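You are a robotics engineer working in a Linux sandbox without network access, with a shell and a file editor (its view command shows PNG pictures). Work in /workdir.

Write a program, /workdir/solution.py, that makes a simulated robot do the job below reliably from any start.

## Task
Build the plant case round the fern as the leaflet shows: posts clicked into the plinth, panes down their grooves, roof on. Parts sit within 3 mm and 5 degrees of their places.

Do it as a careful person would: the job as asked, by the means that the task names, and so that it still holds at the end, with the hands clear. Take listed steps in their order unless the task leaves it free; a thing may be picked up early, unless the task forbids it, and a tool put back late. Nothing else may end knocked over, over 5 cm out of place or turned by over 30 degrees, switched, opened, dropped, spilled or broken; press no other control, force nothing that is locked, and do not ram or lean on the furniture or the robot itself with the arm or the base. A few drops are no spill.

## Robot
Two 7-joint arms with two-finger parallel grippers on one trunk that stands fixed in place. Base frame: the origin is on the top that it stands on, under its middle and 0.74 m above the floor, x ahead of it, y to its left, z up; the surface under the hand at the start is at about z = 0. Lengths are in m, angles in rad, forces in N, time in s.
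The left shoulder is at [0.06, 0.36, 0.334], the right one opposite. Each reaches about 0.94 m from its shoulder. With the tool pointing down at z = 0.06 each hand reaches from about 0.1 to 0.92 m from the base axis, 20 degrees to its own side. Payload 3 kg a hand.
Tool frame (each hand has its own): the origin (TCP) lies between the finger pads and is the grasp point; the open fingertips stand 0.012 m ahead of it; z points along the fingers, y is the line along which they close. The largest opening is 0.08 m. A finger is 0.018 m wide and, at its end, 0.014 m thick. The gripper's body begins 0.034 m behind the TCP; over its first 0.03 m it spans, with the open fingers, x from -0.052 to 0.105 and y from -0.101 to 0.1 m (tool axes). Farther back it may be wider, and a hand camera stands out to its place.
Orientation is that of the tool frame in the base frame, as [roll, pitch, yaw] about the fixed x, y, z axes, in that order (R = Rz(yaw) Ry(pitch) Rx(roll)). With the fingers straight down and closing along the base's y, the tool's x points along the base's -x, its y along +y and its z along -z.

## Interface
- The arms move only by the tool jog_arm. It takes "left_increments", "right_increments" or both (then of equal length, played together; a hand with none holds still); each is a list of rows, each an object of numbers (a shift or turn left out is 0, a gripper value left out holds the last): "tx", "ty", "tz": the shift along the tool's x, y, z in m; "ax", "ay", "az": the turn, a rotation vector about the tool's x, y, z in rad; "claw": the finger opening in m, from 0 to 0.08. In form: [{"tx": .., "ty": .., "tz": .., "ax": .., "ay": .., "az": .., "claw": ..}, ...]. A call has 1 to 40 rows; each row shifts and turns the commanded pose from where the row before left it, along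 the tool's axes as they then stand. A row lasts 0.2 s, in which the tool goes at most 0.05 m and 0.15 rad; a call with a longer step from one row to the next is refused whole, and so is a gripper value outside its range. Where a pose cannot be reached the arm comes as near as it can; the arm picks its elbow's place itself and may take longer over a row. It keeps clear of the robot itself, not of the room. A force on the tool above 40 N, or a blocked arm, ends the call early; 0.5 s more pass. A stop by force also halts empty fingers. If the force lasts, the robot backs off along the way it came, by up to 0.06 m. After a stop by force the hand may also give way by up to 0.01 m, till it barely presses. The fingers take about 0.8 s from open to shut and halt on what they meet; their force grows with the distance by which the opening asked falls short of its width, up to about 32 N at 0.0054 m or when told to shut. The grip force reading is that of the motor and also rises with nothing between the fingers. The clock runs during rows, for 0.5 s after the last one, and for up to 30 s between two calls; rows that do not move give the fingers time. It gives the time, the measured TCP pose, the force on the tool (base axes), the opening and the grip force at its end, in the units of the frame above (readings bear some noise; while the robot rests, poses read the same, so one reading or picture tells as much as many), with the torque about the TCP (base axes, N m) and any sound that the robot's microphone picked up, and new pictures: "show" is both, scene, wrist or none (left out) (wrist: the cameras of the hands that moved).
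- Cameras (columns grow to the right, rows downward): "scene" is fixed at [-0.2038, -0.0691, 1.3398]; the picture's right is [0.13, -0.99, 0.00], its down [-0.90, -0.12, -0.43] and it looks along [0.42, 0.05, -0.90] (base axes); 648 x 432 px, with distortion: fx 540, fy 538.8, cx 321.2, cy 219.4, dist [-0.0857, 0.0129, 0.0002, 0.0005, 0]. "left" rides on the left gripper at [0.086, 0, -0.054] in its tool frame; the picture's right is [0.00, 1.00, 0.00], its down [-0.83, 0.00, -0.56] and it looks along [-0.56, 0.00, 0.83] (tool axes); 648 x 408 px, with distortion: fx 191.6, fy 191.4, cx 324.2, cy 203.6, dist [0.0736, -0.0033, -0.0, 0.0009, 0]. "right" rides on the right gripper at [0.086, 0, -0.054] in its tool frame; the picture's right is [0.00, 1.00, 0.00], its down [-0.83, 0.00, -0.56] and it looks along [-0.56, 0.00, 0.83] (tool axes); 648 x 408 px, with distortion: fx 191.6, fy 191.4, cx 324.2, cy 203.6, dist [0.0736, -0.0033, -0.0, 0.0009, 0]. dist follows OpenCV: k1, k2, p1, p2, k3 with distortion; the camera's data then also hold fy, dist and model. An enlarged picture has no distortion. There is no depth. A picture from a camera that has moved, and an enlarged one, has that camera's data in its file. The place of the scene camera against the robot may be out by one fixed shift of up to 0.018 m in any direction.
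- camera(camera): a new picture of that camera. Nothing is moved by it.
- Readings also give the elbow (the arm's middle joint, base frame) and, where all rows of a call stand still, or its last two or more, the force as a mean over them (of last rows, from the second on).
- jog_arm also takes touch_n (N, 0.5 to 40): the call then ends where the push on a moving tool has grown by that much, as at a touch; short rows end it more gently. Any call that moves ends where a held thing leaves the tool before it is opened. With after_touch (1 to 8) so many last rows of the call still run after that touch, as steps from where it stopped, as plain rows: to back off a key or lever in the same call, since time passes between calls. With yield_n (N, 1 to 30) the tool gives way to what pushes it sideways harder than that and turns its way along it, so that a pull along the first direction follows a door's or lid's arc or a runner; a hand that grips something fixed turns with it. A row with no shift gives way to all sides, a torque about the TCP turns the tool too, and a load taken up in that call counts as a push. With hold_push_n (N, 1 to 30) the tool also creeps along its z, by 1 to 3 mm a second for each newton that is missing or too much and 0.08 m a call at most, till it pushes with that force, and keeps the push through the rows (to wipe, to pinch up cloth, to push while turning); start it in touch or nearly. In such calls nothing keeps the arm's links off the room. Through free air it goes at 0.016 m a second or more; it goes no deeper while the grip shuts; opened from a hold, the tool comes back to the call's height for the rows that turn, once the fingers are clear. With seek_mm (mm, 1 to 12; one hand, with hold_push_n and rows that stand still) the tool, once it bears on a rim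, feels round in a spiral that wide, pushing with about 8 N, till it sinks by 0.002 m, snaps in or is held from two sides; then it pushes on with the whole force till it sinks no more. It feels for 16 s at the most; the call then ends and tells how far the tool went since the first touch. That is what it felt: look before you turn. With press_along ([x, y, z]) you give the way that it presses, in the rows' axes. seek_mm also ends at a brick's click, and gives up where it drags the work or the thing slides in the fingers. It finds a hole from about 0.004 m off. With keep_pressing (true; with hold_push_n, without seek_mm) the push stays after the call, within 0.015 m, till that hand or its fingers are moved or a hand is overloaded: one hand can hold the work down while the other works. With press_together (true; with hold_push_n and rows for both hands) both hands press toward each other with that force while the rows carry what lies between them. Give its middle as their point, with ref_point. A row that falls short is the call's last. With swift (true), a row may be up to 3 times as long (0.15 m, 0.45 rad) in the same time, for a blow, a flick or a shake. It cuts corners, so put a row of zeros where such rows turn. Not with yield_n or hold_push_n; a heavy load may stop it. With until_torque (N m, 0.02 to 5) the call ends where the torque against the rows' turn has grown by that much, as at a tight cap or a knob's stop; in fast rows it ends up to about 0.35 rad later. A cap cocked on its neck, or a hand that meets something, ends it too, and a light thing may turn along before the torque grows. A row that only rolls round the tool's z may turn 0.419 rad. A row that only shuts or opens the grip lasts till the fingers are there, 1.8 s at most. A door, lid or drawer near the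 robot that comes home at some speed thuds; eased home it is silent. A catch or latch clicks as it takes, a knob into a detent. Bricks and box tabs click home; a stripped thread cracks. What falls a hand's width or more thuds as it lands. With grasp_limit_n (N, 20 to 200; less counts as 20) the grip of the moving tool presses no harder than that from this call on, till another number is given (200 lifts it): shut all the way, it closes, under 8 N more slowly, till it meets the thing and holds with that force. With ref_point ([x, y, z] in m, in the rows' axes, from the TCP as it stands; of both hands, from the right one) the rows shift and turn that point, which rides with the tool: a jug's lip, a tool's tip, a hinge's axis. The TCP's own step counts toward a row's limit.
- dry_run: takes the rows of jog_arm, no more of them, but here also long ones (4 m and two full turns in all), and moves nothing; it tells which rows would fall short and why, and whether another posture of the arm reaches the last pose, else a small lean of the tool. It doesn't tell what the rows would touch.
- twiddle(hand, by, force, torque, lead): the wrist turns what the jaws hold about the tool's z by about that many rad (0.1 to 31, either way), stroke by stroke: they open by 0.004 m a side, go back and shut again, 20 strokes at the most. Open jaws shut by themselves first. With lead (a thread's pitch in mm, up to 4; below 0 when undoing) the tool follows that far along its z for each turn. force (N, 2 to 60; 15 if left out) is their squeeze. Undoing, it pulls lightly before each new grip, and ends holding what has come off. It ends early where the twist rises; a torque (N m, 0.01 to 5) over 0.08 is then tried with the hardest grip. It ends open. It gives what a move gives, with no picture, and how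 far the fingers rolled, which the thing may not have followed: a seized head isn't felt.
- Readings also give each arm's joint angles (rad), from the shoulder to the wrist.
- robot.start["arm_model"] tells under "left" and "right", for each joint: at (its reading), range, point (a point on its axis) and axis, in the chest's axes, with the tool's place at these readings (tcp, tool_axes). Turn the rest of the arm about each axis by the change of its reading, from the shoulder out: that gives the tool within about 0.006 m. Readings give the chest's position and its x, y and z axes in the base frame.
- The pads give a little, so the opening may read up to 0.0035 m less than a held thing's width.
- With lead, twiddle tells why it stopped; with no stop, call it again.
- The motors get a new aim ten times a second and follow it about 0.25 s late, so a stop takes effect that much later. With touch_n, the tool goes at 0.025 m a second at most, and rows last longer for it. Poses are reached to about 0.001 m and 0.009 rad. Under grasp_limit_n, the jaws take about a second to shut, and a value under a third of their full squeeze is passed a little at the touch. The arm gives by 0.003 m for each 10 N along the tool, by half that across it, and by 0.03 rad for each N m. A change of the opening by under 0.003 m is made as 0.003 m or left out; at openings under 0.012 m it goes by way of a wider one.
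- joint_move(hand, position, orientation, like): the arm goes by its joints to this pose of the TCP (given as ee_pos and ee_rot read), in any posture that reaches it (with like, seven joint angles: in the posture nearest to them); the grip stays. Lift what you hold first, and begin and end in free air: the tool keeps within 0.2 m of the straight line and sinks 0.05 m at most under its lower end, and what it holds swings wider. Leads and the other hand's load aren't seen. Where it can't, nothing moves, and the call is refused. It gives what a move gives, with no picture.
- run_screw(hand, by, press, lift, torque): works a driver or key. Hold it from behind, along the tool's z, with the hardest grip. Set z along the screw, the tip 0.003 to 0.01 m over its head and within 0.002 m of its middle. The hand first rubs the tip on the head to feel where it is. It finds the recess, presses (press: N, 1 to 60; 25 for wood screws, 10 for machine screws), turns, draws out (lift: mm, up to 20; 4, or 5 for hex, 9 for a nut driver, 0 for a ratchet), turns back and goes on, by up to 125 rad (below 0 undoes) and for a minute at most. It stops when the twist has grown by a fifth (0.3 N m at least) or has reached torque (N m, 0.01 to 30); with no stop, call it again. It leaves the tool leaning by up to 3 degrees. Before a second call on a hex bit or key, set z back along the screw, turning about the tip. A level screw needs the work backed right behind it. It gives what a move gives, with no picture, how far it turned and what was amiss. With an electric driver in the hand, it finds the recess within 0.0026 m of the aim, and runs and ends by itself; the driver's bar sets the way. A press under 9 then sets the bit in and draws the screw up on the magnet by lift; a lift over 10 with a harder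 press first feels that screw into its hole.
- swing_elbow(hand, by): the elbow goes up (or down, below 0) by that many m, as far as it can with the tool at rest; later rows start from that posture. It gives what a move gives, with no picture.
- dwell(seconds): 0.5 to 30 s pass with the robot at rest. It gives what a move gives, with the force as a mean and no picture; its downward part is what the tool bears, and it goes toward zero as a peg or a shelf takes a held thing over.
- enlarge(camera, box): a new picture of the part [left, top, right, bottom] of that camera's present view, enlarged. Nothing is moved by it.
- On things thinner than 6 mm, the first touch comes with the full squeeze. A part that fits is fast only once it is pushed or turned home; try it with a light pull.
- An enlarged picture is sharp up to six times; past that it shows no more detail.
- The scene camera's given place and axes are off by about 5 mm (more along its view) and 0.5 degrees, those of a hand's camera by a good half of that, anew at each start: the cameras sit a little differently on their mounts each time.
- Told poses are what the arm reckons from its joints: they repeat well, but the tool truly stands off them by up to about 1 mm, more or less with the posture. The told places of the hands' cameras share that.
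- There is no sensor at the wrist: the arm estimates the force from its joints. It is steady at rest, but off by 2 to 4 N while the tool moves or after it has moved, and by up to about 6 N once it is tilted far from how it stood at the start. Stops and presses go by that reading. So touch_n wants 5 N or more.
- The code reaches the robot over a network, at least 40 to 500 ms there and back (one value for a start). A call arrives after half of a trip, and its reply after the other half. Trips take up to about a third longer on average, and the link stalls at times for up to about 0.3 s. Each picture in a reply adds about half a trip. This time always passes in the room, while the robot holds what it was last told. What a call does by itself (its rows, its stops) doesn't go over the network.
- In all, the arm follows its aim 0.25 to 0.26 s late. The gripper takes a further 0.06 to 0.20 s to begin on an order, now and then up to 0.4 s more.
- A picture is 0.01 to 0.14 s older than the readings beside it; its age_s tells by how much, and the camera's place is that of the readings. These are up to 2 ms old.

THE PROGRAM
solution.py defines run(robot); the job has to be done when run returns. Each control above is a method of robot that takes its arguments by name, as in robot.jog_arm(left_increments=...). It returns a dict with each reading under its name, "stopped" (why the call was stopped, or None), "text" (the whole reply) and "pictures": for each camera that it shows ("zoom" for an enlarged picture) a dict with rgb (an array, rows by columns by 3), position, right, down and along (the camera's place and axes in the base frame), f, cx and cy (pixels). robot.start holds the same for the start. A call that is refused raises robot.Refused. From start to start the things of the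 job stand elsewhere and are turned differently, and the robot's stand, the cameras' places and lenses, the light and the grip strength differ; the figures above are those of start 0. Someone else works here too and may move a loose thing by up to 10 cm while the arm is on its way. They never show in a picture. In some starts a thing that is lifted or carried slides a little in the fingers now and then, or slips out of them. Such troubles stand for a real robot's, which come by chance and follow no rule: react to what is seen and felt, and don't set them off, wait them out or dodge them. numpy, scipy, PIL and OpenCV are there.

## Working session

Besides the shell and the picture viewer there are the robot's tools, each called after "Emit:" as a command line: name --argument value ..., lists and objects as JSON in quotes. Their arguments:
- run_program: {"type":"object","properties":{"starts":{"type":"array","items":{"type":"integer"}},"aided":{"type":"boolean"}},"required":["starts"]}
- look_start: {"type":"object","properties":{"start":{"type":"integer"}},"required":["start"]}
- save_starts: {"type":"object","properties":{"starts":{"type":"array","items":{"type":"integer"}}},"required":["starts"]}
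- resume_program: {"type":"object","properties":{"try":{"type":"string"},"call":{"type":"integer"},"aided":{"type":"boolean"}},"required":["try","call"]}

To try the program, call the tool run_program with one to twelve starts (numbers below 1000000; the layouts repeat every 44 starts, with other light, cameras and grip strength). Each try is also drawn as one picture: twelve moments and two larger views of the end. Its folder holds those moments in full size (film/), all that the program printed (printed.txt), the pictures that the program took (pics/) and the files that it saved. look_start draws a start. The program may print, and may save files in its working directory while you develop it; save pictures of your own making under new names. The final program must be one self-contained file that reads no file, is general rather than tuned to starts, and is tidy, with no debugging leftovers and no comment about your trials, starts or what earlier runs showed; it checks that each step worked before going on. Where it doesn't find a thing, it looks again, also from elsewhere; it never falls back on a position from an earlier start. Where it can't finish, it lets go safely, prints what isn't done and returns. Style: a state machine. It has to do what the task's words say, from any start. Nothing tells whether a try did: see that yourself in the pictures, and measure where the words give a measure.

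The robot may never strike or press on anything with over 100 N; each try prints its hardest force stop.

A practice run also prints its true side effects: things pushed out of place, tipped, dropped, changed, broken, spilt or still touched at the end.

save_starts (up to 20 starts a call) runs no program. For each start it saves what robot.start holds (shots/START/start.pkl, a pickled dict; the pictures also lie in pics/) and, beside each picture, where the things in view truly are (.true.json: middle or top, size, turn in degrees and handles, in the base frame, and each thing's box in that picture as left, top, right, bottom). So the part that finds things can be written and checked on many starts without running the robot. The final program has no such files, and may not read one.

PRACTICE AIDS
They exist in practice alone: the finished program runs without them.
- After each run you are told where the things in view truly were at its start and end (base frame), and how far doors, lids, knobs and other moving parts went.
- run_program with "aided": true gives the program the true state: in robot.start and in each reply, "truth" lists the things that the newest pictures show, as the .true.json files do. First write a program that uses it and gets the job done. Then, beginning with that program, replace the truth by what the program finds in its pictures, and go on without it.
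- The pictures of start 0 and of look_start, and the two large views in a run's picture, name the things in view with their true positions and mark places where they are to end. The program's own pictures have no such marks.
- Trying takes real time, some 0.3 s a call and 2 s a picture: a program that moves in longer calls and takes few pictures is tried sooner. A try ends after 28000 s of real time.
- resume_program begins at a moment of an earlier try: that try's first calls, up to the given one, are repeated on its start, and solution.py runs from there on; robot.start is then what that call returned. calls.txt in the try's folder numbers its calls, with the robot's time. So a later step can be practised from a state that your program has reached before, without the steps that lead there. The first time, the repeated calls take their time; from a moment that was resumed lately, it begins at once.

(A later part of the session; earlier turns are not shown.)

```bash
cd /workdir && sed -n 1,330p dev/m4_job.py
```

```text
# ---------------------------------------------------------------- the job

STATIONS = [((0.34, 0.33, 0.34), 22), ((0.46, 0.25, 0.36), 38), ((0.33, 0.06, 0.34), 15)]     # left hand: place, tilt
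NEAR_STATION = ((0.25, 0.2, 0.34), 45)      # sees the bench beside the robot's foot
UNKNOWN = [block(frame([0.36, 0, 0]), (0.2, 0.55), 0.24)]
HOVER = 0.004           # a part is lined up this far over its seat's mouth
TIGHT = -0.004          # the least room for a short move; the balls round the hand are a little generous
FEELS = [(0, 0), (0, 0), (1, 0), (-1, 0), (0, 1), (0, -1), (2, 0), (-2, 0), (1, 1), (-1, -1), (1, -1), (-1, 1)]     # mm
MOST_TROUBLES = 12      # with one part


def leaflet_blocks(x, y, half):
    """Steps that cover the leaflet, which leans back from its foot at x."""
    return [block(frame([x + 0.1 + LEAFLET_SLOPE * low, y, 0]), (0.11, half), low + 0.045) for low in np.arange(0, 0.26, 0.045)]


class Job:
    """The state machine: each state is a method that returns the next one."""

    def __init__(self, robot):
        self.robot, self.reply = robot, robot.start
        self.arms = [Arm(self, hand) for hand in ("left", "right")]
        self.eyes = {arm: View(robot.start["pictures"][arm.hand], arm) for arm in self.arms}
        self.room = leaflet_blocks(0.49, 0, 0.3)
        self.plinth = None
        self.loose, self.built, self.racks, self.boards, self.calibrated = [], [], [], [], []
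        self.arm = self.part = self.grip = None
        self.seating = True
        self.troubles = self.misses = 0
        self.tried = Counter()      # for each arm and grip, what counts against it for the present part
        self.fast = False           # the held part has snapped into its seat, or sticks there
        self.surveyed = False       # the plinth has been looked for since the part was taken
        self.case_views = []        # of the plinth, taken for a part that hides it
        self.random = np.random.default_rng(0)

    def run(self):
        state = self.begin
        while state:
            try:
                state = state()
            except (Trouble, self.robot.Refused) as trouble:
                print("%s: %s" % (state.__name__, trouble))
                self.troubles += 1
                state = self.recover if self.troubles < MOST_TROUBLES else self.give_up

    # ------------------------------------------------------------ helpers

    def call(self, name, **arguments):
        reply = getattr(self.robot, name)(**arguments)
        self.reply = {**self.reply, **reply}
        if "snap" in (reply.get("heard") or "") and self.holds() and self.part.kind is POST:
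            self.fast = True
        return reply

    def again(self, why, state):
        """Goes back to a state that needs no new look round, unless that has been done too often."""
        if self.troubles + 1 >= MOST_TROUBLES:
            raise Trouble(why)
        print(why)
        self.troubles += 1
        return state

    def other(self, arm):
        return self.arms[arm is self.arms[0]]

    def open_seats(self, kind):
        return [seat for seat in kind.seats if not any(part.seat is seat for part in self.built)]

    def room_built(self, margin=0.0):
        return [one for part in self.built for one in room_taken(part.kind, self.plinth.pose @ part.seat, margin)]

    def obstacles(self, without=None):
        if self.plinth is None:
            return self.room + UNKNOWN
        blocks = self.room + self.racks + [block(self.plinth.pose, PLINTH_HALF, PLINTH_TOP)] + self.room_built()
        return blocks + [one for part in self.loose if part is not without for one in room_taken(part.kind, part.pose)]

    def go(self, arm, posture, blocks):
        """One arm works at a time; the other waits high up."""
        idle = self.other(arm)
        if np.abs(idle.posture - PARKED).max() > 0.15:
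            idle.travel(PARKED, blocks)
        arm.travel(posture, blocks)

    def look(self, arm, points=None):
        """A new picture from the hand's camera, enlarged to show the points."""
        if points is not None:
            eye = self.eyes[arm]
            pixels = eye.pixels(carry(inverse(arm.pose @ inverse(eye.tool) @ eye.camera), points))
            low, high = np.clip(pixels.min(0), 0, eye.size), np.clip(pixels.max(0), 0, eye.size)
            share = max(1 / 6, ((high - low + 16) / eye.size).max())
            if share < 0.85:
                corner = np.clip((low + high - share * eye.size) / 2, 0, (1 - share) * eye.size)
                box = np.r_[corner, corner + share * eye.size].astype(int).tolist()
                return View(self.call("enlarge", camera=arm.hand, box=box)["pictures"]["zoom"], arm)
        return View(self.call("camera", camera=arm.hand)["pictures"][arm.hand], arm)

    def look_aslant(self, shifts, points):
        """A view from the first of these places near by that has room, if any has. The hand comes back."""
        arm, start = self.arm, self.arm.aim
        rooms = np.minimum([arm.room_along([shifted(start, shift)], self.obstacles()) for shift in shifts], 0.02)
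        if rooms.max() < 0:
            return []
        arm.move(shifted(start, shifts[rooms.argmax()]))
        view = self.look(arm, points)
        arm.move(start)
        return [view]

    def case(self, spread, pose=None):
        """The plinth with what is built on it, as one body that stands level."""
        shape = plinth_shape()
        for part in self.built:
            shape.add(part.shape, part.seat, edges=part.kind is POST)
        pose = self.plinth.pose if pose is None else pose
        return Body(shape, upright(pose[:3, 3], yaw_of(pose)), doubt(spread, 0.0005, 0.15, spread * 500))

    def case_corners(self):
        top = POST_HEIGHT if len(self.built) > 1 else PLINTH_TOP
        return carry(self.plinth.pose, [(*np.multiply(PLINTH_HALF, corner), z) for corner in CORNERS for z in (0, top)])

    def floor_under(self, poses, without):
        """For posts lying at these poses: the height of the one level surface that is under each (or nan), and the room round it."""
        points = np.array([carry(pose, POST.balls) for pose in poses])
        edge = block_distance(points, self.boards) if len(self.boards) == len(BOARD_BEYOND) else 0 * points[..., 0]
        floor = np.where(edge.min(1) > 0.018, 0, np.where(edge.max(1) < -0.008, BOARD, np.nan))
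        return floor, block_distance(points, self.obstacles(without) + CAMERA_MAST + [arm.chain.column for arm in self.arms]).min(1)

    def bed_down(self, part):
        """Puts right what is known of a lying post without a picture."""
        if part.kind is POST and part.lies:
            (floor,), (room,) = self.floor_under([part.pose], part)
            part.flat = abs(part.middle[2] - 0.009 - floor) < 0.008 and room > 0.008 and abs(part.pose[2, 2]) < 0.14
            part.square_up()

    def holds(self):
        if self.part is None or not self.part.held:
            return False
        return max(0.4 * self.grip.width, self.grip.width - 0.008) < self.arm.opening < self.grip.width + 0.007

    # ------------------------------------------------------------ looking round

    def begin(self):
        for arm in self.arms:
            arm.move(frame([0.43, arm.pose[1, 3], 0.38], arm.aim[:3, :3]), 0.04)
        return self.survey

    def survey(self):
        """Looks over the bench from several places, and finds the plinth and the parts that are still to go in."""
        views, blocks = [], self.room + UNKNOWN
        for arm in self.arms:
            if arm is self.arm and self.holds():
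                continue
            for (x, y, z), tilt in STATIONS + [NEAR_STATION] * bool(self.troubles):
                elsewhere = self.random.uniform(-1, 1, 3) * [0.04, 0.06, 0.01] * bool(self.troubles)
                place = [x, y if arm.hand == "left" else -y, z] + elsewhere
                ways = [[hand_down(place, yaw * DEG, tilt * DEG)] for yaw in (0, -20, 20)]
                self.go(arm, arm.choose(ways, blocks, np.array([0, 1, 1]))[1], blocks)
                views.append(self.look(arm))
        survey = Survey(views)
        if self.plinth is None:
            self.find_room(survey)
        self.find_case(survey)
        if self.holds():
            self.surveyed = True
            return self.carry_over
        if len(self.calibrated) < len(self.arms):
            self.find_parts(survey)
            for arm in self.arms[::-1]:
                if arm not in self.calibrated:
                    self.calibrate(arm)
            survey = Survey(views)
        self.find_parts(survey)
        if any(map(self.missing, KINDS)) and not self.troubles:
            raise Trouble("some part is not to be seen")
        return self.approach

    def find_room(self, survey):
        nearby = [block(frame(), (0.44, 1), 1)] + [block(frame([0, y, 0]), (1, 0.4), 1) for y in (-0.6, 0.6)]
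        score, pose = survey.find(LEAFLET_MARKS, [frame()], taken=nearby)[0]
        self.room = leaflet_blocks(*pose[:2, 3], LEAFLET_HALF + 0.08) if score > 0.6 else leaflet_blocks(0.49, 0, 0.3)
        roof = survey.find(ROOF.marks, ROOF.rests)[0][1]
        self.room.append(block(frame([0.65, max(0.55, roof[1, 3] + 0.23), 0]), (0.05, 0.07), 0.6, radius=0.085))    # the plant's corner

    def find_case(self, survey):
        """Finds the plinth by its own marks and those of what stands on it."""
        standing = [part for part in self.built if part.kind in (FERN, POST)]
        marks = np.vstack([PLINTH_MARKS] + [np.c_[carry(part.seat, part.kind.marks[:, :3]), part.kind.marks[:, 3:] * [1, 0.3]]
                                            for part in standing])
        if self.plinth is None:
            poses = [survey.find(marks, turned(frame(), 180, 3))[0][1]]
        else:
            rests = [upright((0, 0, 0), yaw_of(self.plinth.pose) + twist * DEG) for twist in range(-60, 61, 3)]
            poses = [self.plinth.pose, survey.find(marks, rests)[0][1]]
        cases = [self.case(0.003, pose) for pose in poses]
        for case in cases:
            Fit(survey.nearest_views(case.pose[:3, 3]), [case]).run()
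            TRACE('case', case, survey.score(marks, case.pose))
        case = max(cases, key=lambda case: case.support)
        if case.support < 0.15:
            raise Trouble("the plinth is not to be seen")
        self.plinth = Body(plinth_shape(), upright(case.pose[:3, 3] * [1, 1, 0], yaw_of(case.pose)))

    def missing(self, kind):
        return len(self.open_seats(kind)) - sum(part.kind is kind for part in self.loose)

    def find_parts(self, survey):
        """Colours tell where a part may be, and its edges whether it is there. Fallen parts are sought last."""
        self.built = [part for part in self.built
                      if part.kind is not FERN or survey.score(FERN.marks, self.plinth.pose @ part.seat) > 0.15]
        self.loose, taken = [], self.room_built(0.004) + self.room[:1]
        for fallen, kinds in product((False, True), ([ROOF], [POST], PANES, [FERN])):
            ranked = []
            for kind in filter(self.missing, kinds):
                count = self.missing(kind) + 2 * len(kinds) + 7 * fallen
                for score, pose in survey.find(kind.marks, kind.falls if fallen else kind.rests, count, taken):
                    if score > 0.4:
                        part = Part(kind, pose)
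                        part.locate(survey.nearest_views(part.middle), part.guesses(), scales=(0.8,))
                        TRACE('found', score, part)
                        ranked.append((score * part.support, part))
            for merit, part in sorted(ranked, key=lambda pair: -pair[0]):
                overlap = (block_distance(carry(part.pose, part.kind.balls), taken) < 0.004).mean()
                least = part.kind.least_merit * (0.7 if fallen and self.arm else 1)
                if self.missing(part.kind) and merit > least and (part.kind is ROOF or overlap < 0.1):
                    self.loose.append(part)
                    taken = taken + room_taken(part.kind, part.pose, 0.004)
        if not self.built:
            self.racks = [block(part.pose, *RACKS[part.kind]) for part in self.loose if part.kind in RACKS]
            rows = {beyond: [part for part in self.loose if part.kind in kinds] for kinds, beyond in BOARD_BEYOND.items()}
            self.boards = [board_under(row, beyond) for beyond, row in rows.items() if len(row) > 2]
        for part in self.loose:
            self.bed_down(part)

    def calibrate(self, arm):
        """Rolls the hand over the plinth: the three views tell how the camera truly sits on it."""
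        above = self.plinth.pose[:3, 3] + UP * 0.15
        ways = [[hand_down(above, (middle + roll) * DEG) for roll in (110, 0, -110)] for middle in range(-60, 61, 30)]
        self.go(arm, arm.choose(ways, self.obstacles())[1], self.obstacles())
        views = [self.look(arm, self.case_corners())]
        for _ in range(2):
            arm.move(arm.aim @ upright((0, 0, 0), -110 * DEG))
            views.append(self.look(arm, self.case_corners()))
        for spread in (0.005, 0.002):
            case = self.case(spread)
            arm.mount = arm.mount @ Fit(views, [case], mount_doubt=MOUNT_UNKNOWN * spread / 0.005).run().mount_change
            self.plinth.pose = case.pose
        TRACE('calibrated', arm.hand, case, arm.mount)
        if case.support < 0.3:
            arm.mount = np.eye(4)
            raise Trouble("the plinth is not where it was seen")
        self.calibrated.append(arm)

    # ------------------------------------------------------------ taking a part

    def asides(self, kind):
        """Where a part may be laid for a new grip: the fern on the plinth, a post on a free piece of the bench."""
        if kind is FERN:
            return [self.plinth.pose @ upright((0.062 * a, -0.048 * b, PLINTH_TOP + 0.0275), b * 90 * DEG) @ frame(rotation=LYING)
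                    for a, b in CORNERS]
        poses = [upright((x, y, 0.009), yaw * DEG) @ frame([-POST_HEIGHT / 2, 0, 0], LYING)
                 for x, y, yaw in product(np.arange(0.14, 0.48, 0.03), np.arange(-0.45, 0.46, 0.03), range(0, 360, 45))]
        floor, room = self.floor_under(poses, self.part)
        free = [shifted(poses[k], UP * floor[k]) for k in self.random.permutation(len(poses)) if floor[k] >= 0 and room[k] > 0.035]
        blocks = self.obstacles(self.part) + [ROUND_MAST]
        return list(islice((pose for pose in free if Part(kind, pose).has_room_for(FLAT_GRIP, blocks)), 24))

    def plan(self, kind, parts, grips, targets, rise):
        """The cheapest arm, part, grip and way with which one of the parts gets to one of the targets."""
        for how in (dict(tries=16), dict(tries=64, room=-0.001)):
            least, best = np.inf, None
            for grip, arm in product(grips, self.arms):
                cost = grip.cost + self.tried[arm, grip]
                if cost < least and any(part.has_room_for(grip, self.obstacles(part)) for part in parts):
                    cost += best_way(arm, kind, grip.pose, targets, self.obstacles(parts[0]), rise, near=HOME, **how).cost
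                    for part in parts:
                        if cost < least:
                            way = best_way(arm, kind, grip.open_pose, [part.pose], self.obstacles(part), **how)
                            if cost + way.cost < least:
                                least, best = cost + way.cost, (arm, part, grip, way)
            if best:
                TRACE('plan', kind.name, best[0].hand, least, best[2].pose)
                return best
        return None

    def plan_seating(self, kind, parts):
        return self.plan(kind, parts, kind.grips, [self.plinth.pose @ seat for seat in self.open_seats(kind)], kind.rise)

    def plan_taking(self, kind, parts):
        """A plan to seat one of the parts or, failing that, to lay one aside."""
        plan = self.plan_seating(kind, [part for part in parts if part.flat or not (kind is POST and part.lies)])
        self.seating = plan is not None
        return plan or parts and kind.spare_grips and self.plan(kind, parts, kind.spare_grips, self.asides(kind), LIFT)

    def approach(self):
        """Brings the hand up to the next part; one that lies, or is astray on the plinth, comes first if it can."""
        kind = next((kind for kind in KINDS if self.open_seats(kind)), None)
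        if kind is None:
            return self.finish
        parts = [part for part in self.loose if part.kind is kind]
        if not parts:
            raise Trouble("no %s is to be seen" % kind.name)
        astray = [part for part in parts if part.lies or np.linalg.norm((part.pose - self.plinth.pose)[:2, 3]) < 0.125]
        plan = self.plan_taking(kind, astray) or self.plan_taking(kind, [part for part in parts if part not in astray])
        if not plan:
            self.tried.clear()
            raise Trouble("no arm can take the %s" % kind.name)
        self.arm, self.part, self.grip, way = plan
        self.part.pose = way.pose
        self.tried[self.arm, self.grip] += 1.5
        self.arm.grip(kind.opening)
        try:
            self.go(self.arm, way.posture, self.obstacles())
        except NoWay as trouble:
            self.tried[self.arm, self.grip] = np.inf
            return self.again(str(trouble), self.approach)
        return self.sight

    def sight(self):
        """Measures the part from close by, till the hand stands right before it."""
        arm, part, kind = self.arm, self.part, self.part.kind
        others = [other for other in self.loose if other is not part]
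        sides = [arm.aim[:3, :3] @ [0, side * 0.05, -0.02] for side in (-1, 1)]
        aslant = self.look_aslant(sides, part.surroundings) if kind in PANES or part.lies else []
        for attempt in range(4):
            views = aslant + [self.look(arm, part.surroundings)]
            part.locate(views, [part.pose] if attempt else part.guesses(), others)
            self.bed_down(part)
            TRACE('sight', part)
```

```bash
cd /workdir && sed -n 330,620p dev/m4_job.py
```

```text
            TRACE('sight', part)
            if part.support < (0.24 if kind is POST and part.lies else 0.3):
                raise Trouble("the %s is not where it was seen" % kind.name)
            tool = part.pose @ self.grip.open_pose
            distance, angle = gap(arm.pose, standoff(tool))
            if angle > 45 * DEG or arm.room_along([standoff(tool), tool], self.obstacles(part)) < TIGHT:
                return self.again("the %s has to be taken in another way" % kind.name, self.approach)
            if not arm.move(standoff(tool), touch_n=10):
                raise Trouble("the hand met something before the %s" % kind.name)
            if distance < 0.006 and angle < 6 * DEG:
                break
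        return self.take

    def take(self):
        """Closes the fingers on the part and lifts it, unless it stands in a seat already."""
        arm, part, kind = self.arm, self.part, self.part.kind
        tool = part.pose @ self.grip.open_pose
        if not any(arm.move(tool, 0.01, touch_n=8) for _ in range(2)):
            if self.seating or gap(arm.pose, tool)[0] > 0.01:       # a shallow grip will do for laying it aside
                raise Trouble("the hand met something at the %s" % kind.name)
            arm.lift(0.001)
        if abs(arm.grip(0.0, self.grip.squeeze) - self.grip.width) > min(0.003, 0.6 * self.grip.width):
            raise Trouble("the fingers did not close on the %s" % kind.name)
        self.loose.remove(part)
        part.origin, part.held, self.misses, self.fast, self.surveyed = part.pose, True, 0, False, False
        part.pose = part.taken = shifted(inverse(self.grip.pose), (inverse(arm.aim) @ tool)[:3, 3])
        part.play = np.multiply(self.grip.play or kind.play, [0.001] * 3 + [DEG] * 3)
        arm.load = np.c_[carry(part.pose, kind.balls), np.full(len(kind.balls), BALL)]
        for part.seat in self.open_seats(kind):
            if kind is POST and gap(self.over_seat(0), part.origin)[0] < 0.005:
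                return self.click
        if not arm.lift(LIFT, 0.0125) or not self.holds():
            raise Trouble("the %s did not come up" % kind.name)
        return self.carry_over

    def way_down(self, pose):
        return best_way(self.arm, self.part.kind, inverse(self.part.pose), [pose], self.obstacles(), LIFT, tries=48)

    def put_down(self, way):
        """Sets the held part down by touch, and lets go of it."""
        arm, part = self.arm, self.part
        if np.isinf(way.cost):
            raise Trouble("there is no place to put the %s down" % part.kind.name)
        self.go(arm, way.posture, self.obstacles())
        arm.lift(0.02 - LIFT, 0.005, touch_n=10)
        arm.lift((way.pose - arm.pose @ part.pose)[2, 3] - 0.012, 0.004, touch_n=5)
        self.let_go()
        self.loose.append(part)
        self.bed_down(part)

    def lay_aside(self):
        """Lays the part down in such a way that it can be taken anew with a better grip."""
        kind = self.part.kind
        self.tried.clear()
        ways = {Part(kind, pose): self.way_down(pose) for pose in self.asides(kind)}
        places = sorted((place for place in ways if np.isfinite(ways[place].cost)), key=lambda place: ways[place].cost)
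        plan = places and self.plan_seating(kind, places)
        if not plan:
            return self.again("there is no place to lay the %s aside" % kind.name, self.lay_aside)
        self.put_down(ways[plan[1]])
        return self.again("the %s is laid aside for a new grip" % kind.name, self.approach)

    # ------------------------------------------------------------ seating a part

    def carry_over(self):
        """Carries the part to above a seat, and sees how it now sits in the hand. The far seats come first."""
        if not self.seating:
            return self.lay_aside
        arm, part, kind, seats = self.arm, self.part, self.part.kind, self.open_seats(self.part.kind)
        poses = [self.plinth.pose @ seat for seat in seats]
        nearness = [-3 * np.linalg.norm(pose[:2, 3] - arm.chain.points[0, :2]) for pose in poses]
        way = best_way(arm, kind, inverse(part.pose), poses, self.obstacles(), kind.rise, nearness, tries=64, room=-0.001)
        if np.isinf(way.cost):
            raise Trouble("the %s cannot be brought to a seat" % kind.name)
        part.seat = seats[way.index]
        self.go(arm, way.posture, self.obstacles())
        behind = [UP * rise - 0.09 * arm.ahead for rise in (0, 0.06, 0.12)]
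        self.case_views = self.look_aslant(behind, self.case_corners()) if kind is FERN else []     # it hides the plinth
        self.measure_both(0.003, closely=False)
        return self.line_up

    def measure_both(self, spread, closely=True):
        """Measures the case and the held part in the same pictures."""
        arm, part, kind = self.arm, self.part, self.part.kind
        if not self.holds():
            raise Trouble("the %s is no longer in the hand" % kind.name)
        views = [self.look(arm, np.vstack([self.case_corners(), carry(arm.pose @ part.pose, kind.corners)]))]
        part.locate_in_hand(views[0])
        if closely and kind not in (FERN, ROOF):
            ends = [(side * kind.size[0], 0, 0) for side in (-1, 1)]
            ends = np.array([carry(pose, ends) for pose in (self.over_seat(kind.depth), arm.pose @ part.pose)])
            near = ends[:, np.argmax(ends[0] @ arm.pose[:3, 0])]
            views.append(self.look(arm, np.vstack([near + 0.015 * way for way in np.vstack([np.eye(3), -np.eye(3)])])))
        case = self.plinth
        for scale in (1, 0.4):
            case = self.case(spread * scale, case.pose)
            part.doubt = part.play * scale * (0.6 if kind.slips else 0.6 + 0.4 * min(self.misses, 5))
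            FIT(Fit(self.case_views + views, [case, part]).run())
        arm.load[:, :3] = carry(part.pose, kind.balls)
        TRACE('both', case, part)
        if case.support > (0.28 if closely else 0.2):
            self.plinth.pose = case.pose
        elif case.seen > 5 and not self.surveyed:
            raise Trouble("the case is not where it was seen")

    def over_seat(self, height):
        """The pose of the held part at this height over its seat."""
        seat = shifted(self.plinth.pose @ self.part.seat, UP * height)
        return nearest_turn(self.part.kind, seat, self.arm.pose @ self.part.pose)

    def height(self):
        """How far the held part is from sitting home."""
        return (self.arm.pose @ self.part.pose - self.over_seat(0))[2, 3]

    def vantage(self):
        """The pose near the seat's mouth in which the held part is measured against it."""
        back, above = self.part.kind.vantage
        return shifted(self.over_seat(self.part.kind.depth + above), -back * self.arm.ahead)

    def line_up(self):
        """Brings the part near its seat's mouth, by sight."""
        arm, part = self.arm, self.part
        for _ in range(4):
            if arm.room_along([self.vantage() @ inverse(part.pose)], self.obstacles(), NO_LOAD) < TIGHT:
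                raise Trouble("there is no room to line the %s up" % part.kind.name)
            if not arm.steer(part.pose, self.vantage()):
                return self.after_touch()
            self.measure_both(0.001)
            distance, angle = gap(arm.pose @ part.pose, self.vantage())
            if distance < 0.003 and angle < 1.2 * DEG:
                break
        return self.enter

    def after_touch(self):
        """A post that touches early may have slid down in the fingers and be in its socket all the same."""
        may_be_in = self.part.kind is POST and self.height() < POST.depth + MOST_SLIDE
        return self.click if may_be_in else self.back_out

    def enter(self):
        """Feels whether the part goes into its seat's mouth; after a miss it is tried a little to one side."""
        arm, part, kind = self.arm, self.part, self.part.kind
        aside = 0.001 * np.array(FEELS[self.misses % len(FEELS)]) @ [arm.ahead, np.cross(UP, arm.ahead)]
        target = shifted(self.over_seat(kind.depth + HOVER), aside)
        if not arm.steer(part.pose, target):
            return self.after_touch()
        arm.settle(part.pose, target)
        TRACE('hover', part, (arm.pose @ part.pose - target)[:3, 3] * 1000)
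        arm.lift(max(kind.depth - 0.01, -0.004) - self.height(), 0.002, touch_n=6)
        TRACE('entered', kind.depth - self.height())
        if not self.holds():
            return self.release
        if kind is POST:
            on_rim = self.height() > kind.depth - 0.0035 and self.misses % 3 != 2
            return self.back_out if on_rim else self.click
        if kind in PANES:
            part.locate_in_hand(self.look(arm, carry(arm.pose @ part.pose, kind.corners)))
            TRACE('in mouth', part)
            if gap(arm.pose @ part.pose, self.over_seat(0))[1] > 2.5 * DEG:
                return self.back_out
        return self.lower if self.height() < kind.depth - 0.0035 else self.back_out

    def lower(self):
        """Lets the part down till it bears on its seat. Rubbing on the way may pass for a touch, so it pushes on."""
        arm, kind = self.arm, self.part.kind
        for _ in range(4):
            if self.height() > 0.008 and self.holds():
                arm.lift(0.005 - self.height(), 0.005, touch_n=12)
        for _ in range(2):
            if self.height() > 0.002 and self.holds():
                arm.lift(-min(self.height(), 0.01) - 0.004, 0.002, touch_n=7)
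        TRACE('lowered', self.height())
        home = self.height() < (0.03 if kind in PANES else kind.depth / 2)
        return self.release if home or not self.holds() else self.back_out

    def click(self):
        """Presses the post till it snaps in. If it does not, the height at which it stands tells how far it has slid."""
        arm, part = self.arm, self.part
        for force in (18, 26, 32):
            if self.fast or not self.holds():
                return self.release
            if arm.lift(-0.016, 0.002, touch_n=force):
                return self.back_out
        TRACE('pressed', self.height())
        if self.height() > POST.depth + 0.003:
            part.pose = part.taken = part.taken @ frame(UP * (POST.depth - self.height()))
        return self.back_out

    def draw_up(self, height):
        """Lifts the held part with a light pull, and tells whether it came. The first stop may be a false one."""
        goal = shifted(self.arm.aim, UP * height)
        return any(self.arm.move(goal, height / 8, touch_n=force) for force in (6, 8))

    def back_out(self):
        """Draws the part up for a new try. One that is fast is let go and looked at; so is the fern, which hides its foot."""
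        kind = self.part.kind
        self.misses += 1
        if self.fast or (kind is FERN and self.misses > 2):
            return self.release
        rise = max(0.004, kind.depth + kind.vantage[1] - 0.005 - self.height())
        self.fast = not (self.draw_up(0.008) and self.draw_up(rise))
        if self.fast:
            return self.release
        if self.misses % 6 == 0:
            raise Trouble("the %s does not go in" % kind.name)
        return self.line_up

    def let_go(self):
        arm, part = self.arm, self.part
        part.pose, part.held, arm.load = arm.pose @ part.pose, False, NO_LOAD
        arm.grip(part.kind.opening)
        arm.move(standoff(arm.aim), 0.02)

    def release(self):
        self.let_go()
        return self.check

    def check(self):
        """Looks whether the part sits in its seat."""
        arm, part, kind = self.arm, self.part, self.part.kind
        part.pose = nearest_turn(kind, self.plinth.pose @ part.seat, part.pose)
        views = [self.look(arm, np.vstack([self.case_corners(), carry(part.pose, kind.corners)])),
                 self.look(arm, carry(part.pose, kind.corners))]
        for scale in (1, 0.4):
            case = self.case(0.002 * scale)
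            part.doubt = scale * doubt(0.001, 0.002, 1 if kind in (FERN, ROOF) else 0.4, 0 if kind is FERN else 0.7)
            FIT(Fit(views, [case, part]).run())
            self.plinth.pose = case.pose
        seat = nearest_turn(kind, case.pose @ part.seat, part.pose)
        distance, angle = gap(part.pose, seat)
        TRACE('check', case, part, inverse(seat) @ part.pose)
        self.part = None
        if part.support < 0.3:
            raise Trouble("the %s is not to be seen in its seat" % kind.name)
        if self.fast if kind is POST else distance < 0.003 and angle < 2.5 * DEG:
            self.built.append(part)
            self.tried.clear()
            self.troubles = 0
            return self.approach
        self.loose.append(part)
        return self.again("the %s does not sit well" % kind.name, self.approach)

    # ------------------------------------------------------------ trouble and the end

    def get_clear(self):
        """Opens an empty hand, and draws the hand up as far as there is room."""
        arm, part = self.arm, self.part
        if not self.holds():
            self.part, arm.load = None, NO_LOAD
            arm.grip(max(arm.opening, part.kind.opening if part else 0))
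        heights = [height for height in (0.34 - arm.pose[2, 3], 0.1, 0.05) if 0 < height <= 0.34 - arm.pose[2, 3]]
        room = min(0.0, arm.room_along([arm.pose], self.obstacles(part), NO_LOAD)) + TIGHT
        for height in heights:
            if arm.room_along([shifted(arm.pose, UP * height)], self.obstacles(part), NO_LOAD) > room:
                arm.lift(height, 0.02, touch_n=12)
                break

    def recover(self):
        if self.holds() and self.fast:
            return self.release
        if self.arm:
            self.get_clear()
            if self.arm.pose[2, 3] < 0.3:
                self.arm.travel(PARKED, self.obstacles())
        return self.survey

    def give_up(self):
        """Puts a held part back where it was taken from, and draws the hands away."""
        print("not done:", ", ".join(kind.name for kind in KINDS for _ in self.open_seats(kind)))
        if self.arm:
            with suppress(Trouble, self.robot.Refused):
                if self.holds() and self.fast:
                    self.let_go()
                self.get_clear()
                if self.holds():
                    self.put_down(self.way_down(self.part.origin))
            with suppress(Trouble, self.robot.Refused):
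                if self.holds():
                    self.arm.lift(-self.arm.pose[2, 3], 0.01, touch_n=8)
                    self.let_go()
                self.arm.travel(PARKED, self.obstacles())

    def finish(self):
        self.arm.travel(PARKED, self.obstacles())
        print("the case is built")


def run(robot):
    Job(robot).run()
```

```bash
cd /workdir && cat dev/m2_vision.py
```

```text
# ---------------------------------------------------------------- shapes

class Shape:
    """What a thing looks like: straight edges, round sides, and the convex solids that hide what is behind them."""

    def __init__(self):
        self.edges, self.rounds, self.solids = np.zeros((0, 2, 3)), [], []

    def line(self, points):
        points = np.array(points, float)
        self.edges = np.vstack([self.edges, np.stack([points[:-1], points[1:]], 1)])

    def square(self, x, y, half_x, half_y, z):
        self.line([(x + a * half_x, y + b * half_y, z) for a, b in CORNERS + CORNERS[:1]])

    def circle(self, radius, z):
        angle = np.linspace(0, 2 * np.pi, 37)
        self.line(np.c_[radius * np.cos(angle), radius * np.sin(angle), np.full(37, z)])

    def box(self, x, y, half_x, half_y, bottom, top, edges=True):
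        self.solids.append((np.vstack([np.eye(3), -np.eye(3)]),
                            np.array([x + half_x, y + half_y, top, half_x - x, half_y - y, -bottom])))
        if edges:
            self.square(x, y, half_x, half_y, bottom)
            self.square(x, y, half_x, half_y, top)
            for a, b in CORNERS:
                self.line([(x + a * half_x, y + b * half_y, z) for z in (bottom, top)])

    def drum(self, bottom, low_radius, top, high_radius, edges=True):
        angle = np.arange(16) * np.pi / 8
        slope = (high_radius - low_radius) / (top - bottom)
        self.solids.append((np.vstack([np.c_[np.cos(angle), np.sin(angle), np.full(16, -slope)], EZ, -EZ]),
                            np.r_[np.full(16, 0.98 * low_radius - slope * bottom), top, -bottom]))
        if edges:
            self.circle(low_radius, bottom)
            self.circle(high_radius, top)
            self.rod(EZ * bottom, EZ * top, low_radius, high_radius)

    def rod(self, a, b, radius_a, radius_b):
        self.rounds.append((np.array(a), np.array(b), radius_a, radius_b))

    def add(self, other, pose, edges=True):
        """Takes in another shape at a pose; without its edges it only hides."""
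        for normals, offsets in other.solids:
            normals = normals @ pose[:3, :3].T
            self.solids.append((normals, offsets + normals @ pose[:3, 3]))
        if edges:
            self.edges = np.vstack([self.edges, carry(pose, other.edges)])

    def outline(self, eye):
        """All edges, with the outlines that the round sides have from there."""
        edges = [self.edges]
        for a, b, radius_a, radius_b in self.rounds:
            axis = unit(b - a)
            height = (eye - a) @ axis
            out = eye - a - height * axis
            cosine = (radius_a + (radius_b - radius_a) * height / np.linalg.norm(b - a)) / np.linalg.norm(out)
            for side in (-1, 1) if abs(cosine) < 0.95 else ():
                radial = cosine * unit(out) + side * np.sqrt(1 - cosine ** 2) * np.cross(axis, unit(out))
                edges.append([[a + radius_a * radial, b + radius_b * radial]])
        return np.vstack(edges)

    def hides(self, eye, points):
        hidden = np.zeros(len(points), bool)
        for normals, offsets in self.solids:
            room, rate = offsets - 0.0003 - points @ normals.T, (eye - points) @ normals.T + 1e-12
            cut = room / rate
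            hidden |= np.where(rate < 0, cut, 0).max(1) < np.where(rate > 0, cut, 1).min(1)
        return hidden


CORNERS = [(1, 1), (-1, 1), (-1, -1), (1, -1)]
PLINTH_HALF, PLINTH_TOP, RING_TOP = (0.0966, 0.0766), 0.022, 0.0296
SOCKET = np.array([0.08, 0.06])
POST_HEIGHT, PEG_HEIGHT, PANE_HEIGHT = 0.150, 0.015, 0.131
ROOF_HALF = (0.0937, 0.0737)


def plinth_shape():
    shape = Shape()
    shape.box(0, 0, *PLINTH_HALF, 0, PLINTH_TOP - 0.0002)
    for corner in CORNERS:
        shape.square(*SOCKET * corner, 0.0062, 0.0062, PLINTH_TOP)
    for radius in (0.0254, 0.0292):
        shape.circle(radius, RING_TOP)
    return shape


def fern_shape():
    shape = Shape()
    shape.drum(0, 0.0238, 0.0367, 0.0261, edges=False)
    shape.circle(0.0238, 0)
    shape.rod(EZ * 0, EZ * 0.0367, 0.0238, 0.0261)
    shape.drum(0.0367, 0.0274, 0.0502, 0.0275)
    shape.circle(0.0244, 0.0502)
    shape.drum(0.058, 0.018, 0.098, 0.018, edges=False)
    return shape


def peg_shape():
    shape = Shape()
    shape.box(0, 0, 0.0055, 0.0055, 0, PEG_HEIGHT)
    return shape


def post_shape():
    """Four bars round a core, on a peg; their bevels make them look a little short and thin."""
    shape = peg_shape()
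    shape.box(0, 0, 0.0045, 0.0045, PEG_HEIGHT, 0.149, edges=False)
    for a, b in CORNERS:
        shape.box(0.00585 * a, 0.00585 * b, 0.00295, 0.00295, 0.0153, 0.149)
    for quarter in range(4):
        shape.line(carry(upright((0, 0, 0.149), quarter * 90 * DEG), [(0.0045, -0.0025, 0), (0.0045, 0.0025, 0)]))
    return shape


def pane_shape(half):
    shape = Shape()
    shape.box(0, 0, half - 0.0073, 0.0039, 0.1175, 0.1301)
    for side in (-1, 1):
        shape.box(side * (half - 0.0041), 0, 0.0038, 0.0017, 0, 0.1304)
    return shape


def roof_shape():
    shape = Shape()
    shape.box(0, 0, *ROOF_HALF, 0, 0.011)
    for a, b in CORNERS:
        shape.rod((0.0857 * a, 0.0657 * b, 0.0121), (0.028 * a, 0, 0.0485), 0.002, 0.002)
    for side in (-1, 1):
        shape.line([(x, 0.0039 * side, 0.049) for x in (-0.026, 0.026)])
    shape.drum(0.056, 0.011, 0.076, 0.011, edges=False)
    return shape


def gripper_shape(opening):
    shape = Shape()
    shape.box(0, 0, 0.023, 0.11, -0.15, -0.031, edges=False)
    for side in (-1, 1):
        shape.box(0, side * (opening / 2 + 0.007), 0.0115, 0.0085, -0.04, 0.0135, edges=False)
        shape.box(0, side * (opening / 2 + 0.014), 0.013, 0.012, -0.04, -0.006, edges=False)
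        shape.box(0, side * (opening / 2 + 0.017), 0.013, 0.015, -0.04, -0.018, edges=False)
    return shape


class Body:
    """A shape at a pose: in the base frame, or in the tool's if it is held. Doubt: of the shift, then of the turn."""

    def __init__(self, shape, pose, doubt=None, held=False):
        self.shape, self.pose, self.doubt, self.held = shape, pose, doubt, held
        self.support = self.seen = 0.0


# ---------------------------------------------------------------- pictures

def nudge(change, pivot=np.zeros(3)):
    """The small motion (shift, turn) about a pivot, as a pose."""
    rotation = turn(change[3:])
    return frame(change[:3] + pivot - rotation @ pivot, rotation)


def motion_rates(levers):
    """How points at these levers move with a small shift and turn: (points, 3, 6)."""
    return np.concatenate([np.tile(np.eye(3), (len(levers), 1, 1)),
                           np.cross(np.eye(3), levers[:, None]).transpose(0, 2, 1)], 2)


def pick_pixels(image, pixels):
    pixels = np.asarray(pixels, np.float32)
    return cv2.remap(image, pixels[..., 0], pixels[..., 1], cv2.INTER_LINEAR)


class View:
    """A picture of a hand's camera, with the tool's pose and opening at that time."""

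    def __init__(self, picture, arm):
        self.rgb, self.arm = picture["rgb"].astype(np.float32), arm
        self.tool, self.gripper = arm.pose, gripper_shape(arm.opening)
        axes = np.array([picture["right"], picture["down"], picture["along"]]).T
        self.told = frame(picture["position"], turn(turn_of(axes)))
        self.focal = np.array([picture["f"], picture.get("fy") or picture["f"]])
        self.centre = np.array([picture["cx"], picture["cy"]]) - 0.5
        self.lens = np.zeros(5) if picture.get("dist") is None else np.array(picture["dist"])
        self.size = np.array(self.rgb.shape[1::-1])
        smooth = cv2.GaussianBlur(self.rgb, (0, 0), 0.9)
        slope = cv2.Scharr(smooth, -1, 1, 0) / 32 + 1j * cv2.Scharr(smooth, -1, 0, 1) / 32
        double = (slope ** 2).mean(2)
        self.grain = 0.8 + 2.5 * np.sqrt(np.median(np.abs(double)))
        self.contrast = np.dstack([double.real, double.imag]).astype(np.float32)
        self.edginess = self.contrast / (np.abs(double) + (1.5 * self.grain) ** 2)[..., None].astype(np.float32)

    @property
    def camera(self):
        return self.told @ self.arm.mount

    def pixels(self, points):
        """Where points, given in the camera's frame, show in the picture."""
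        x, y = np.moveaxis(points[..., :2] / np.maximum(points[..., 2:], 1e-3), -1, 0)
        k1, k2, p1, p2, k3 = self.lens
        square = np.minimum(x * x + y * y, 6)
        gain = 1 + square * (k1 + square * (k2 + square * k3))
        return np.stack([x * gain + 2 * p1 * x * y + p2 * (square + 2 * x * x),
                         y * gain + 2 * p2 * x * y + p1 * (square + 2 * y * y)], -1) * self.focal + self.centre

    def covers(self, pixels, margin=4):
        return ((pixels > margin) & (pixels < self.size - 1 - margin)).all(-1)


# ---------------------------------------------------------------- fitting shapes to pictures

MOUNT_UNKNOWN = np.array([0.003] * 3 + [0.006] * 3)
MOUNT_KNOWN = np.array([0.0002] * 3 + [0.001] * 3)
STANCE_DOUBT = np.array([0.0005] * 3 + [0.001] * 3)


class Trace:
    """The visible edge points of one body in one view, and how they move with the unknowns of a fit."""

    def __init__(self, fit, view, body):
        self.view, self.body = view, body
        camera, pose = fit.camera(view), fit.placed(view, body)
        local = inverse(camera) @ pose
        edges = body.shape.outline(inverse(local)[:3, 3])
        ends = carry(local, edges)
        length = np.linalg.norm(np.diff(view.pixels(ends), axis=1)[:, 0], axis=1)
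        counts = np.clip(length / 5, 1, 150).astype(int)
        edge = np.repeat(np.arange(len(edges)), counts)
        share = (np.arange(len(edge)) - np.repeat(np.cumsum(counts) - counts, counts) + 0.5) / counts[edge]
        points = ends[edge, 0] + share[:, None] * (ends[edge, 1] - ends[edge, 0])
        keep = view.covers(view.pixels(points)) & (points[:, 2] > 0.02)
        for shape, place in [(view.gripper, view.tool)] + [(b.shape, fit.placed(view, b)) for b in fit.bodies + fit.others]:
            back = inverse(place) @ camera
            keep[keep] = ~shape.hides(back[:3, 3], carry(back, points[keep]))
        points, edge = points[keep], edge[keep]
        self.pixels = view.pixels(points)
        lens = np.stack([view.pixels(points + 1e-5 * axis) - self.pixels for axis in np.eye(3)], 2) / 1e-5
        along = (lens @ unit(ends[edge, 1] - ends[edge, 0])[..., None])[..., 0]
        self.normals = unit(along[:, ::-1] * [1, -1] + 1e-9)
        self.double = np.c_[self.normals[:, 0] ** 2 - self.normals[:, 1] ** 2, 2 * self.normals.prod(1)]
        self.scale = np.linalg.norm((self.normals[:, None] @ lens)[:, 0], axis=1)
        self.sigma = np.hypot(0.4, 0.00022 * self.scale)
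        shown = np.bincount(edge, minlength=len(edges))[edge]
        self.weight = np.minimum(length / counts, 5)[edge] / 30 / np.sqrt(np.maximum(1, shown / 6))
        self.rates = np.zeros((len(points), 2, fit.state.size))
        self.rates[..., :6] = -lens @ motion_rates(points)
        parent = view.tool if body.held else np.eye(4)
        moved = [(fit.slot[body], parent, fit.pivot(body))]
        for slot, axes, pivot in moved + ([] if body.held else [(fit.slot[view], parent, view.tool[:3, 3])]):
            to_camera = inverse(camera) @ axes
            levers = carry(inverse(to_camera), points) - pivot
            self.rates[..., 6 * slot:6 * slot + 6] = lens @ to_camera[:3, :3] @ motion_rates(levers)

    def scores(self, changes, blur):
        """How well the edges lie on the picture's after each of the changes."""
        some = slice(None, None, 1 + len(self.pixels) // 250)
        image = cv2.GaussianBlur(self.view.edginess, (0, 0), float(np.clip(blur * np.median(self.scale), 0.5, 12)))
        pixels = self.pixels[some] + np.moveaxis(self.rates[some] @ changes.T, 2, 0)
        return (pick_pixels(image, pixels) * self.double[some]).sum(2) @ self.weight[some] * some.step

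    def match(self, change, reach):
        """For each point: the way along its normal to the nearest edge in the picture, and how sure that is."""
        steps = np.linspace(-1, 1, 25)[None] * (reach * self.sigma[:, None] + 0.8)
        start = self.pixels + self.rates @ change
        spots = start[:, None] + steps[..., None] * self.normals[:, None]
        power = (pick_pixels(self.view.contrast, spots) * self.double[:, None]).sum(2)
        strength = np.sqrt(np.maximum(power, 0))
        before, middle, after = strength[:, :-2], strength[:, 1:-1], strength[:, 2:]
        sure = middle ** 2 / (middle ** 2 + (1.5 * self.view.grain) ** 2) * ((middle > before) & (middle >= after))
        best = np.argmax(sure * np.sqrt(middle) * np.exp(-2.5 * np.linspace(-1, 1, 25)[1:-1] ** 2), 1)
        rows = np.arange(len(best))
        a, b, c = before[rows, best], middle[rows, best], after[rows, best]
        fine = np.clip(0.5 * (a - c) / np.minimum(a - 2 * b + c, -1e-6), -0.5, 0.5) * (steps[:, 1] - steps[:, 0])
        return steps[rows, best + 1] + fine + ((start - self.pixels) * self.normals).sum(1), sure[rows, best]


class Fit:
    """Lays bodies onto the edges in views of one hand. The camera's mount and the arm's true stance give a little."""

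    def __init__(self, views, bodies, others=(), mount_doubt=MOUNT_KNOWN):
        self.views, self.bodies, self.others = views, list(bodies), list(others)
        self.slot, doubts = {}, [mount_doubt]
        for k, view in enumerate(views):
            if k == 0 or gap(view.tool, views[k - 1].tool)[0] > 0.03:
                doubts.append(STANCE_DOUBT)
            self.slot[view] = len(doubts) - 1
        for body in self.bodies:
            self.slot[body] = len(doubts)
            doubts.append(np.maximum(body.doubt, 1e-6))
        self.doubt = np.concatenate(doubts)
        self.state = np.zeros(len(self.doubt))
        self.random = np.random.default_rng(0)

    def part(self, key):
        return self.state.reshape(-1, 6)[self.slot[key]] if key in self.slot else np.zeros(6)

    @property
    def mount_change(self):
        return nudge(self.state[:6])

    def camera(self, view):
        return view.camera @ self.mount_change

    def pivot(self, body):
        middle = np.zeros(3) if body.held else carry(body.pose, body.shape.edges.mean((0, 1)))
        return middle + self.part(body)[:3]

    def own(self, body):
        return nudge(self.part(body), self.pivot(body) - self.part(body)[:3]) @ body.pose

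    def placed(self, view, body):
        """The body's pose in the base frame, as the arm reckons it in this view."""
        return (view.tool if body.held else nudge(self.part(view), view.tool[:3, 3])) @ self.own(body)

    def traces(self):
        traces = [Trace(self, view, body) for view in self.views for body in self.bodies]
        return [trace for trace in traces if len(trace.pixels) > 3]

    def search(self, traces):
        """The change of the unknowns, within their doubts, that lays these traces best onto edges."""
        spread = np.median(np.concatenate([np.linalg.norm(t.rates * self.doubt, axis=(1, 2)) / t.scale for t in traces]))
        best = np.zeros((1, len(self.doubt)))
        for width, keep in ((1.2, 24), (0.3, 8), (0.1, 1)):
            draws = self.random.normal(size=(2400 // len(best), len(best), len(self.doubt))) * width
            draws[0] = 0
            draws = (best + draws).reshape(-1, len(self.doubt))
            score = sum(trace.scores(draws * self.doubt, spread * width / 7) for trace in traces)
            best = draws[np.argsort(-score * np.exp(-0.002 * (draws ** 2).sum(1)))[:keep]]
        return best[0] * self.doubt

    def solve(self, traces, matches, change):
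        """Robust least squares for the change of the unknowns."""
        rates = np.vstack([(t.normals[:, None] @ t.rates)[:, 0] / t.sigma[:, None] for t in traces]) * self.doubt
        wanted = np.concatenate([way / t.sigma for t, (way, _) in zip(traces, matches)])
        weight = np.concatenate([t.weight * sure for t, (_, sure) in zip(traces, matches)])
        miss = np.zeros(len(wanted)) if change is None else wanted
        for _ in range(6):
            weighted = rates.T * (weight / (1 + miss ** 2 / 2))
            normal = weighted @ rates + np.eye(len(self.doubt))
            step = np.linalg.solve(normal, weighted @ wanted - self.state / self.doubt)
            miss = wanted - rates @ step
        self.state += step * self.doubt

    def run(self):
        """Moves the bodies to where the last view shows them, and notes how much of their edges was found."""
        traces = self.traces()
        if traces:
            groups = {}
            for trace in traces:
                groups.setdefault((trace.body, self.slot[trace.view]), []).append(trace)
            changes = {key: self.search(group) for key, group in groups.items()}
            self.solve(traces, [t.match(changes[t.body, self.slot[t.view]], 4) for t in traces], None)
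        still = np.zeros(len(self.state))
        for reach in (5, 3.5, 3):
            traces = self.traces()
            if traces:
                self.solve(traces, [trace.match(still, reach) for trace in traces], still)
        traces = self.traces()
        poses = [self.own(body) if body.held else self.placed(self.views[-1], body) for body in self.bodies]
        for body, pose in zip(self.bodies, poses):
            found = body.seen = 0.0
            for trace in traces:
                if trace.body is body:
                    way, sure = trace.match(still, 3)
                    found += trace.weight @ (sure * np.exp(-(way / trace.sigma) ** 2 / 4))
                    body.seen += trace.weight.sum()
            body.pose, body.support = pose, found / max(body.seen, 1.0)
        self.last = traces
        return self
```

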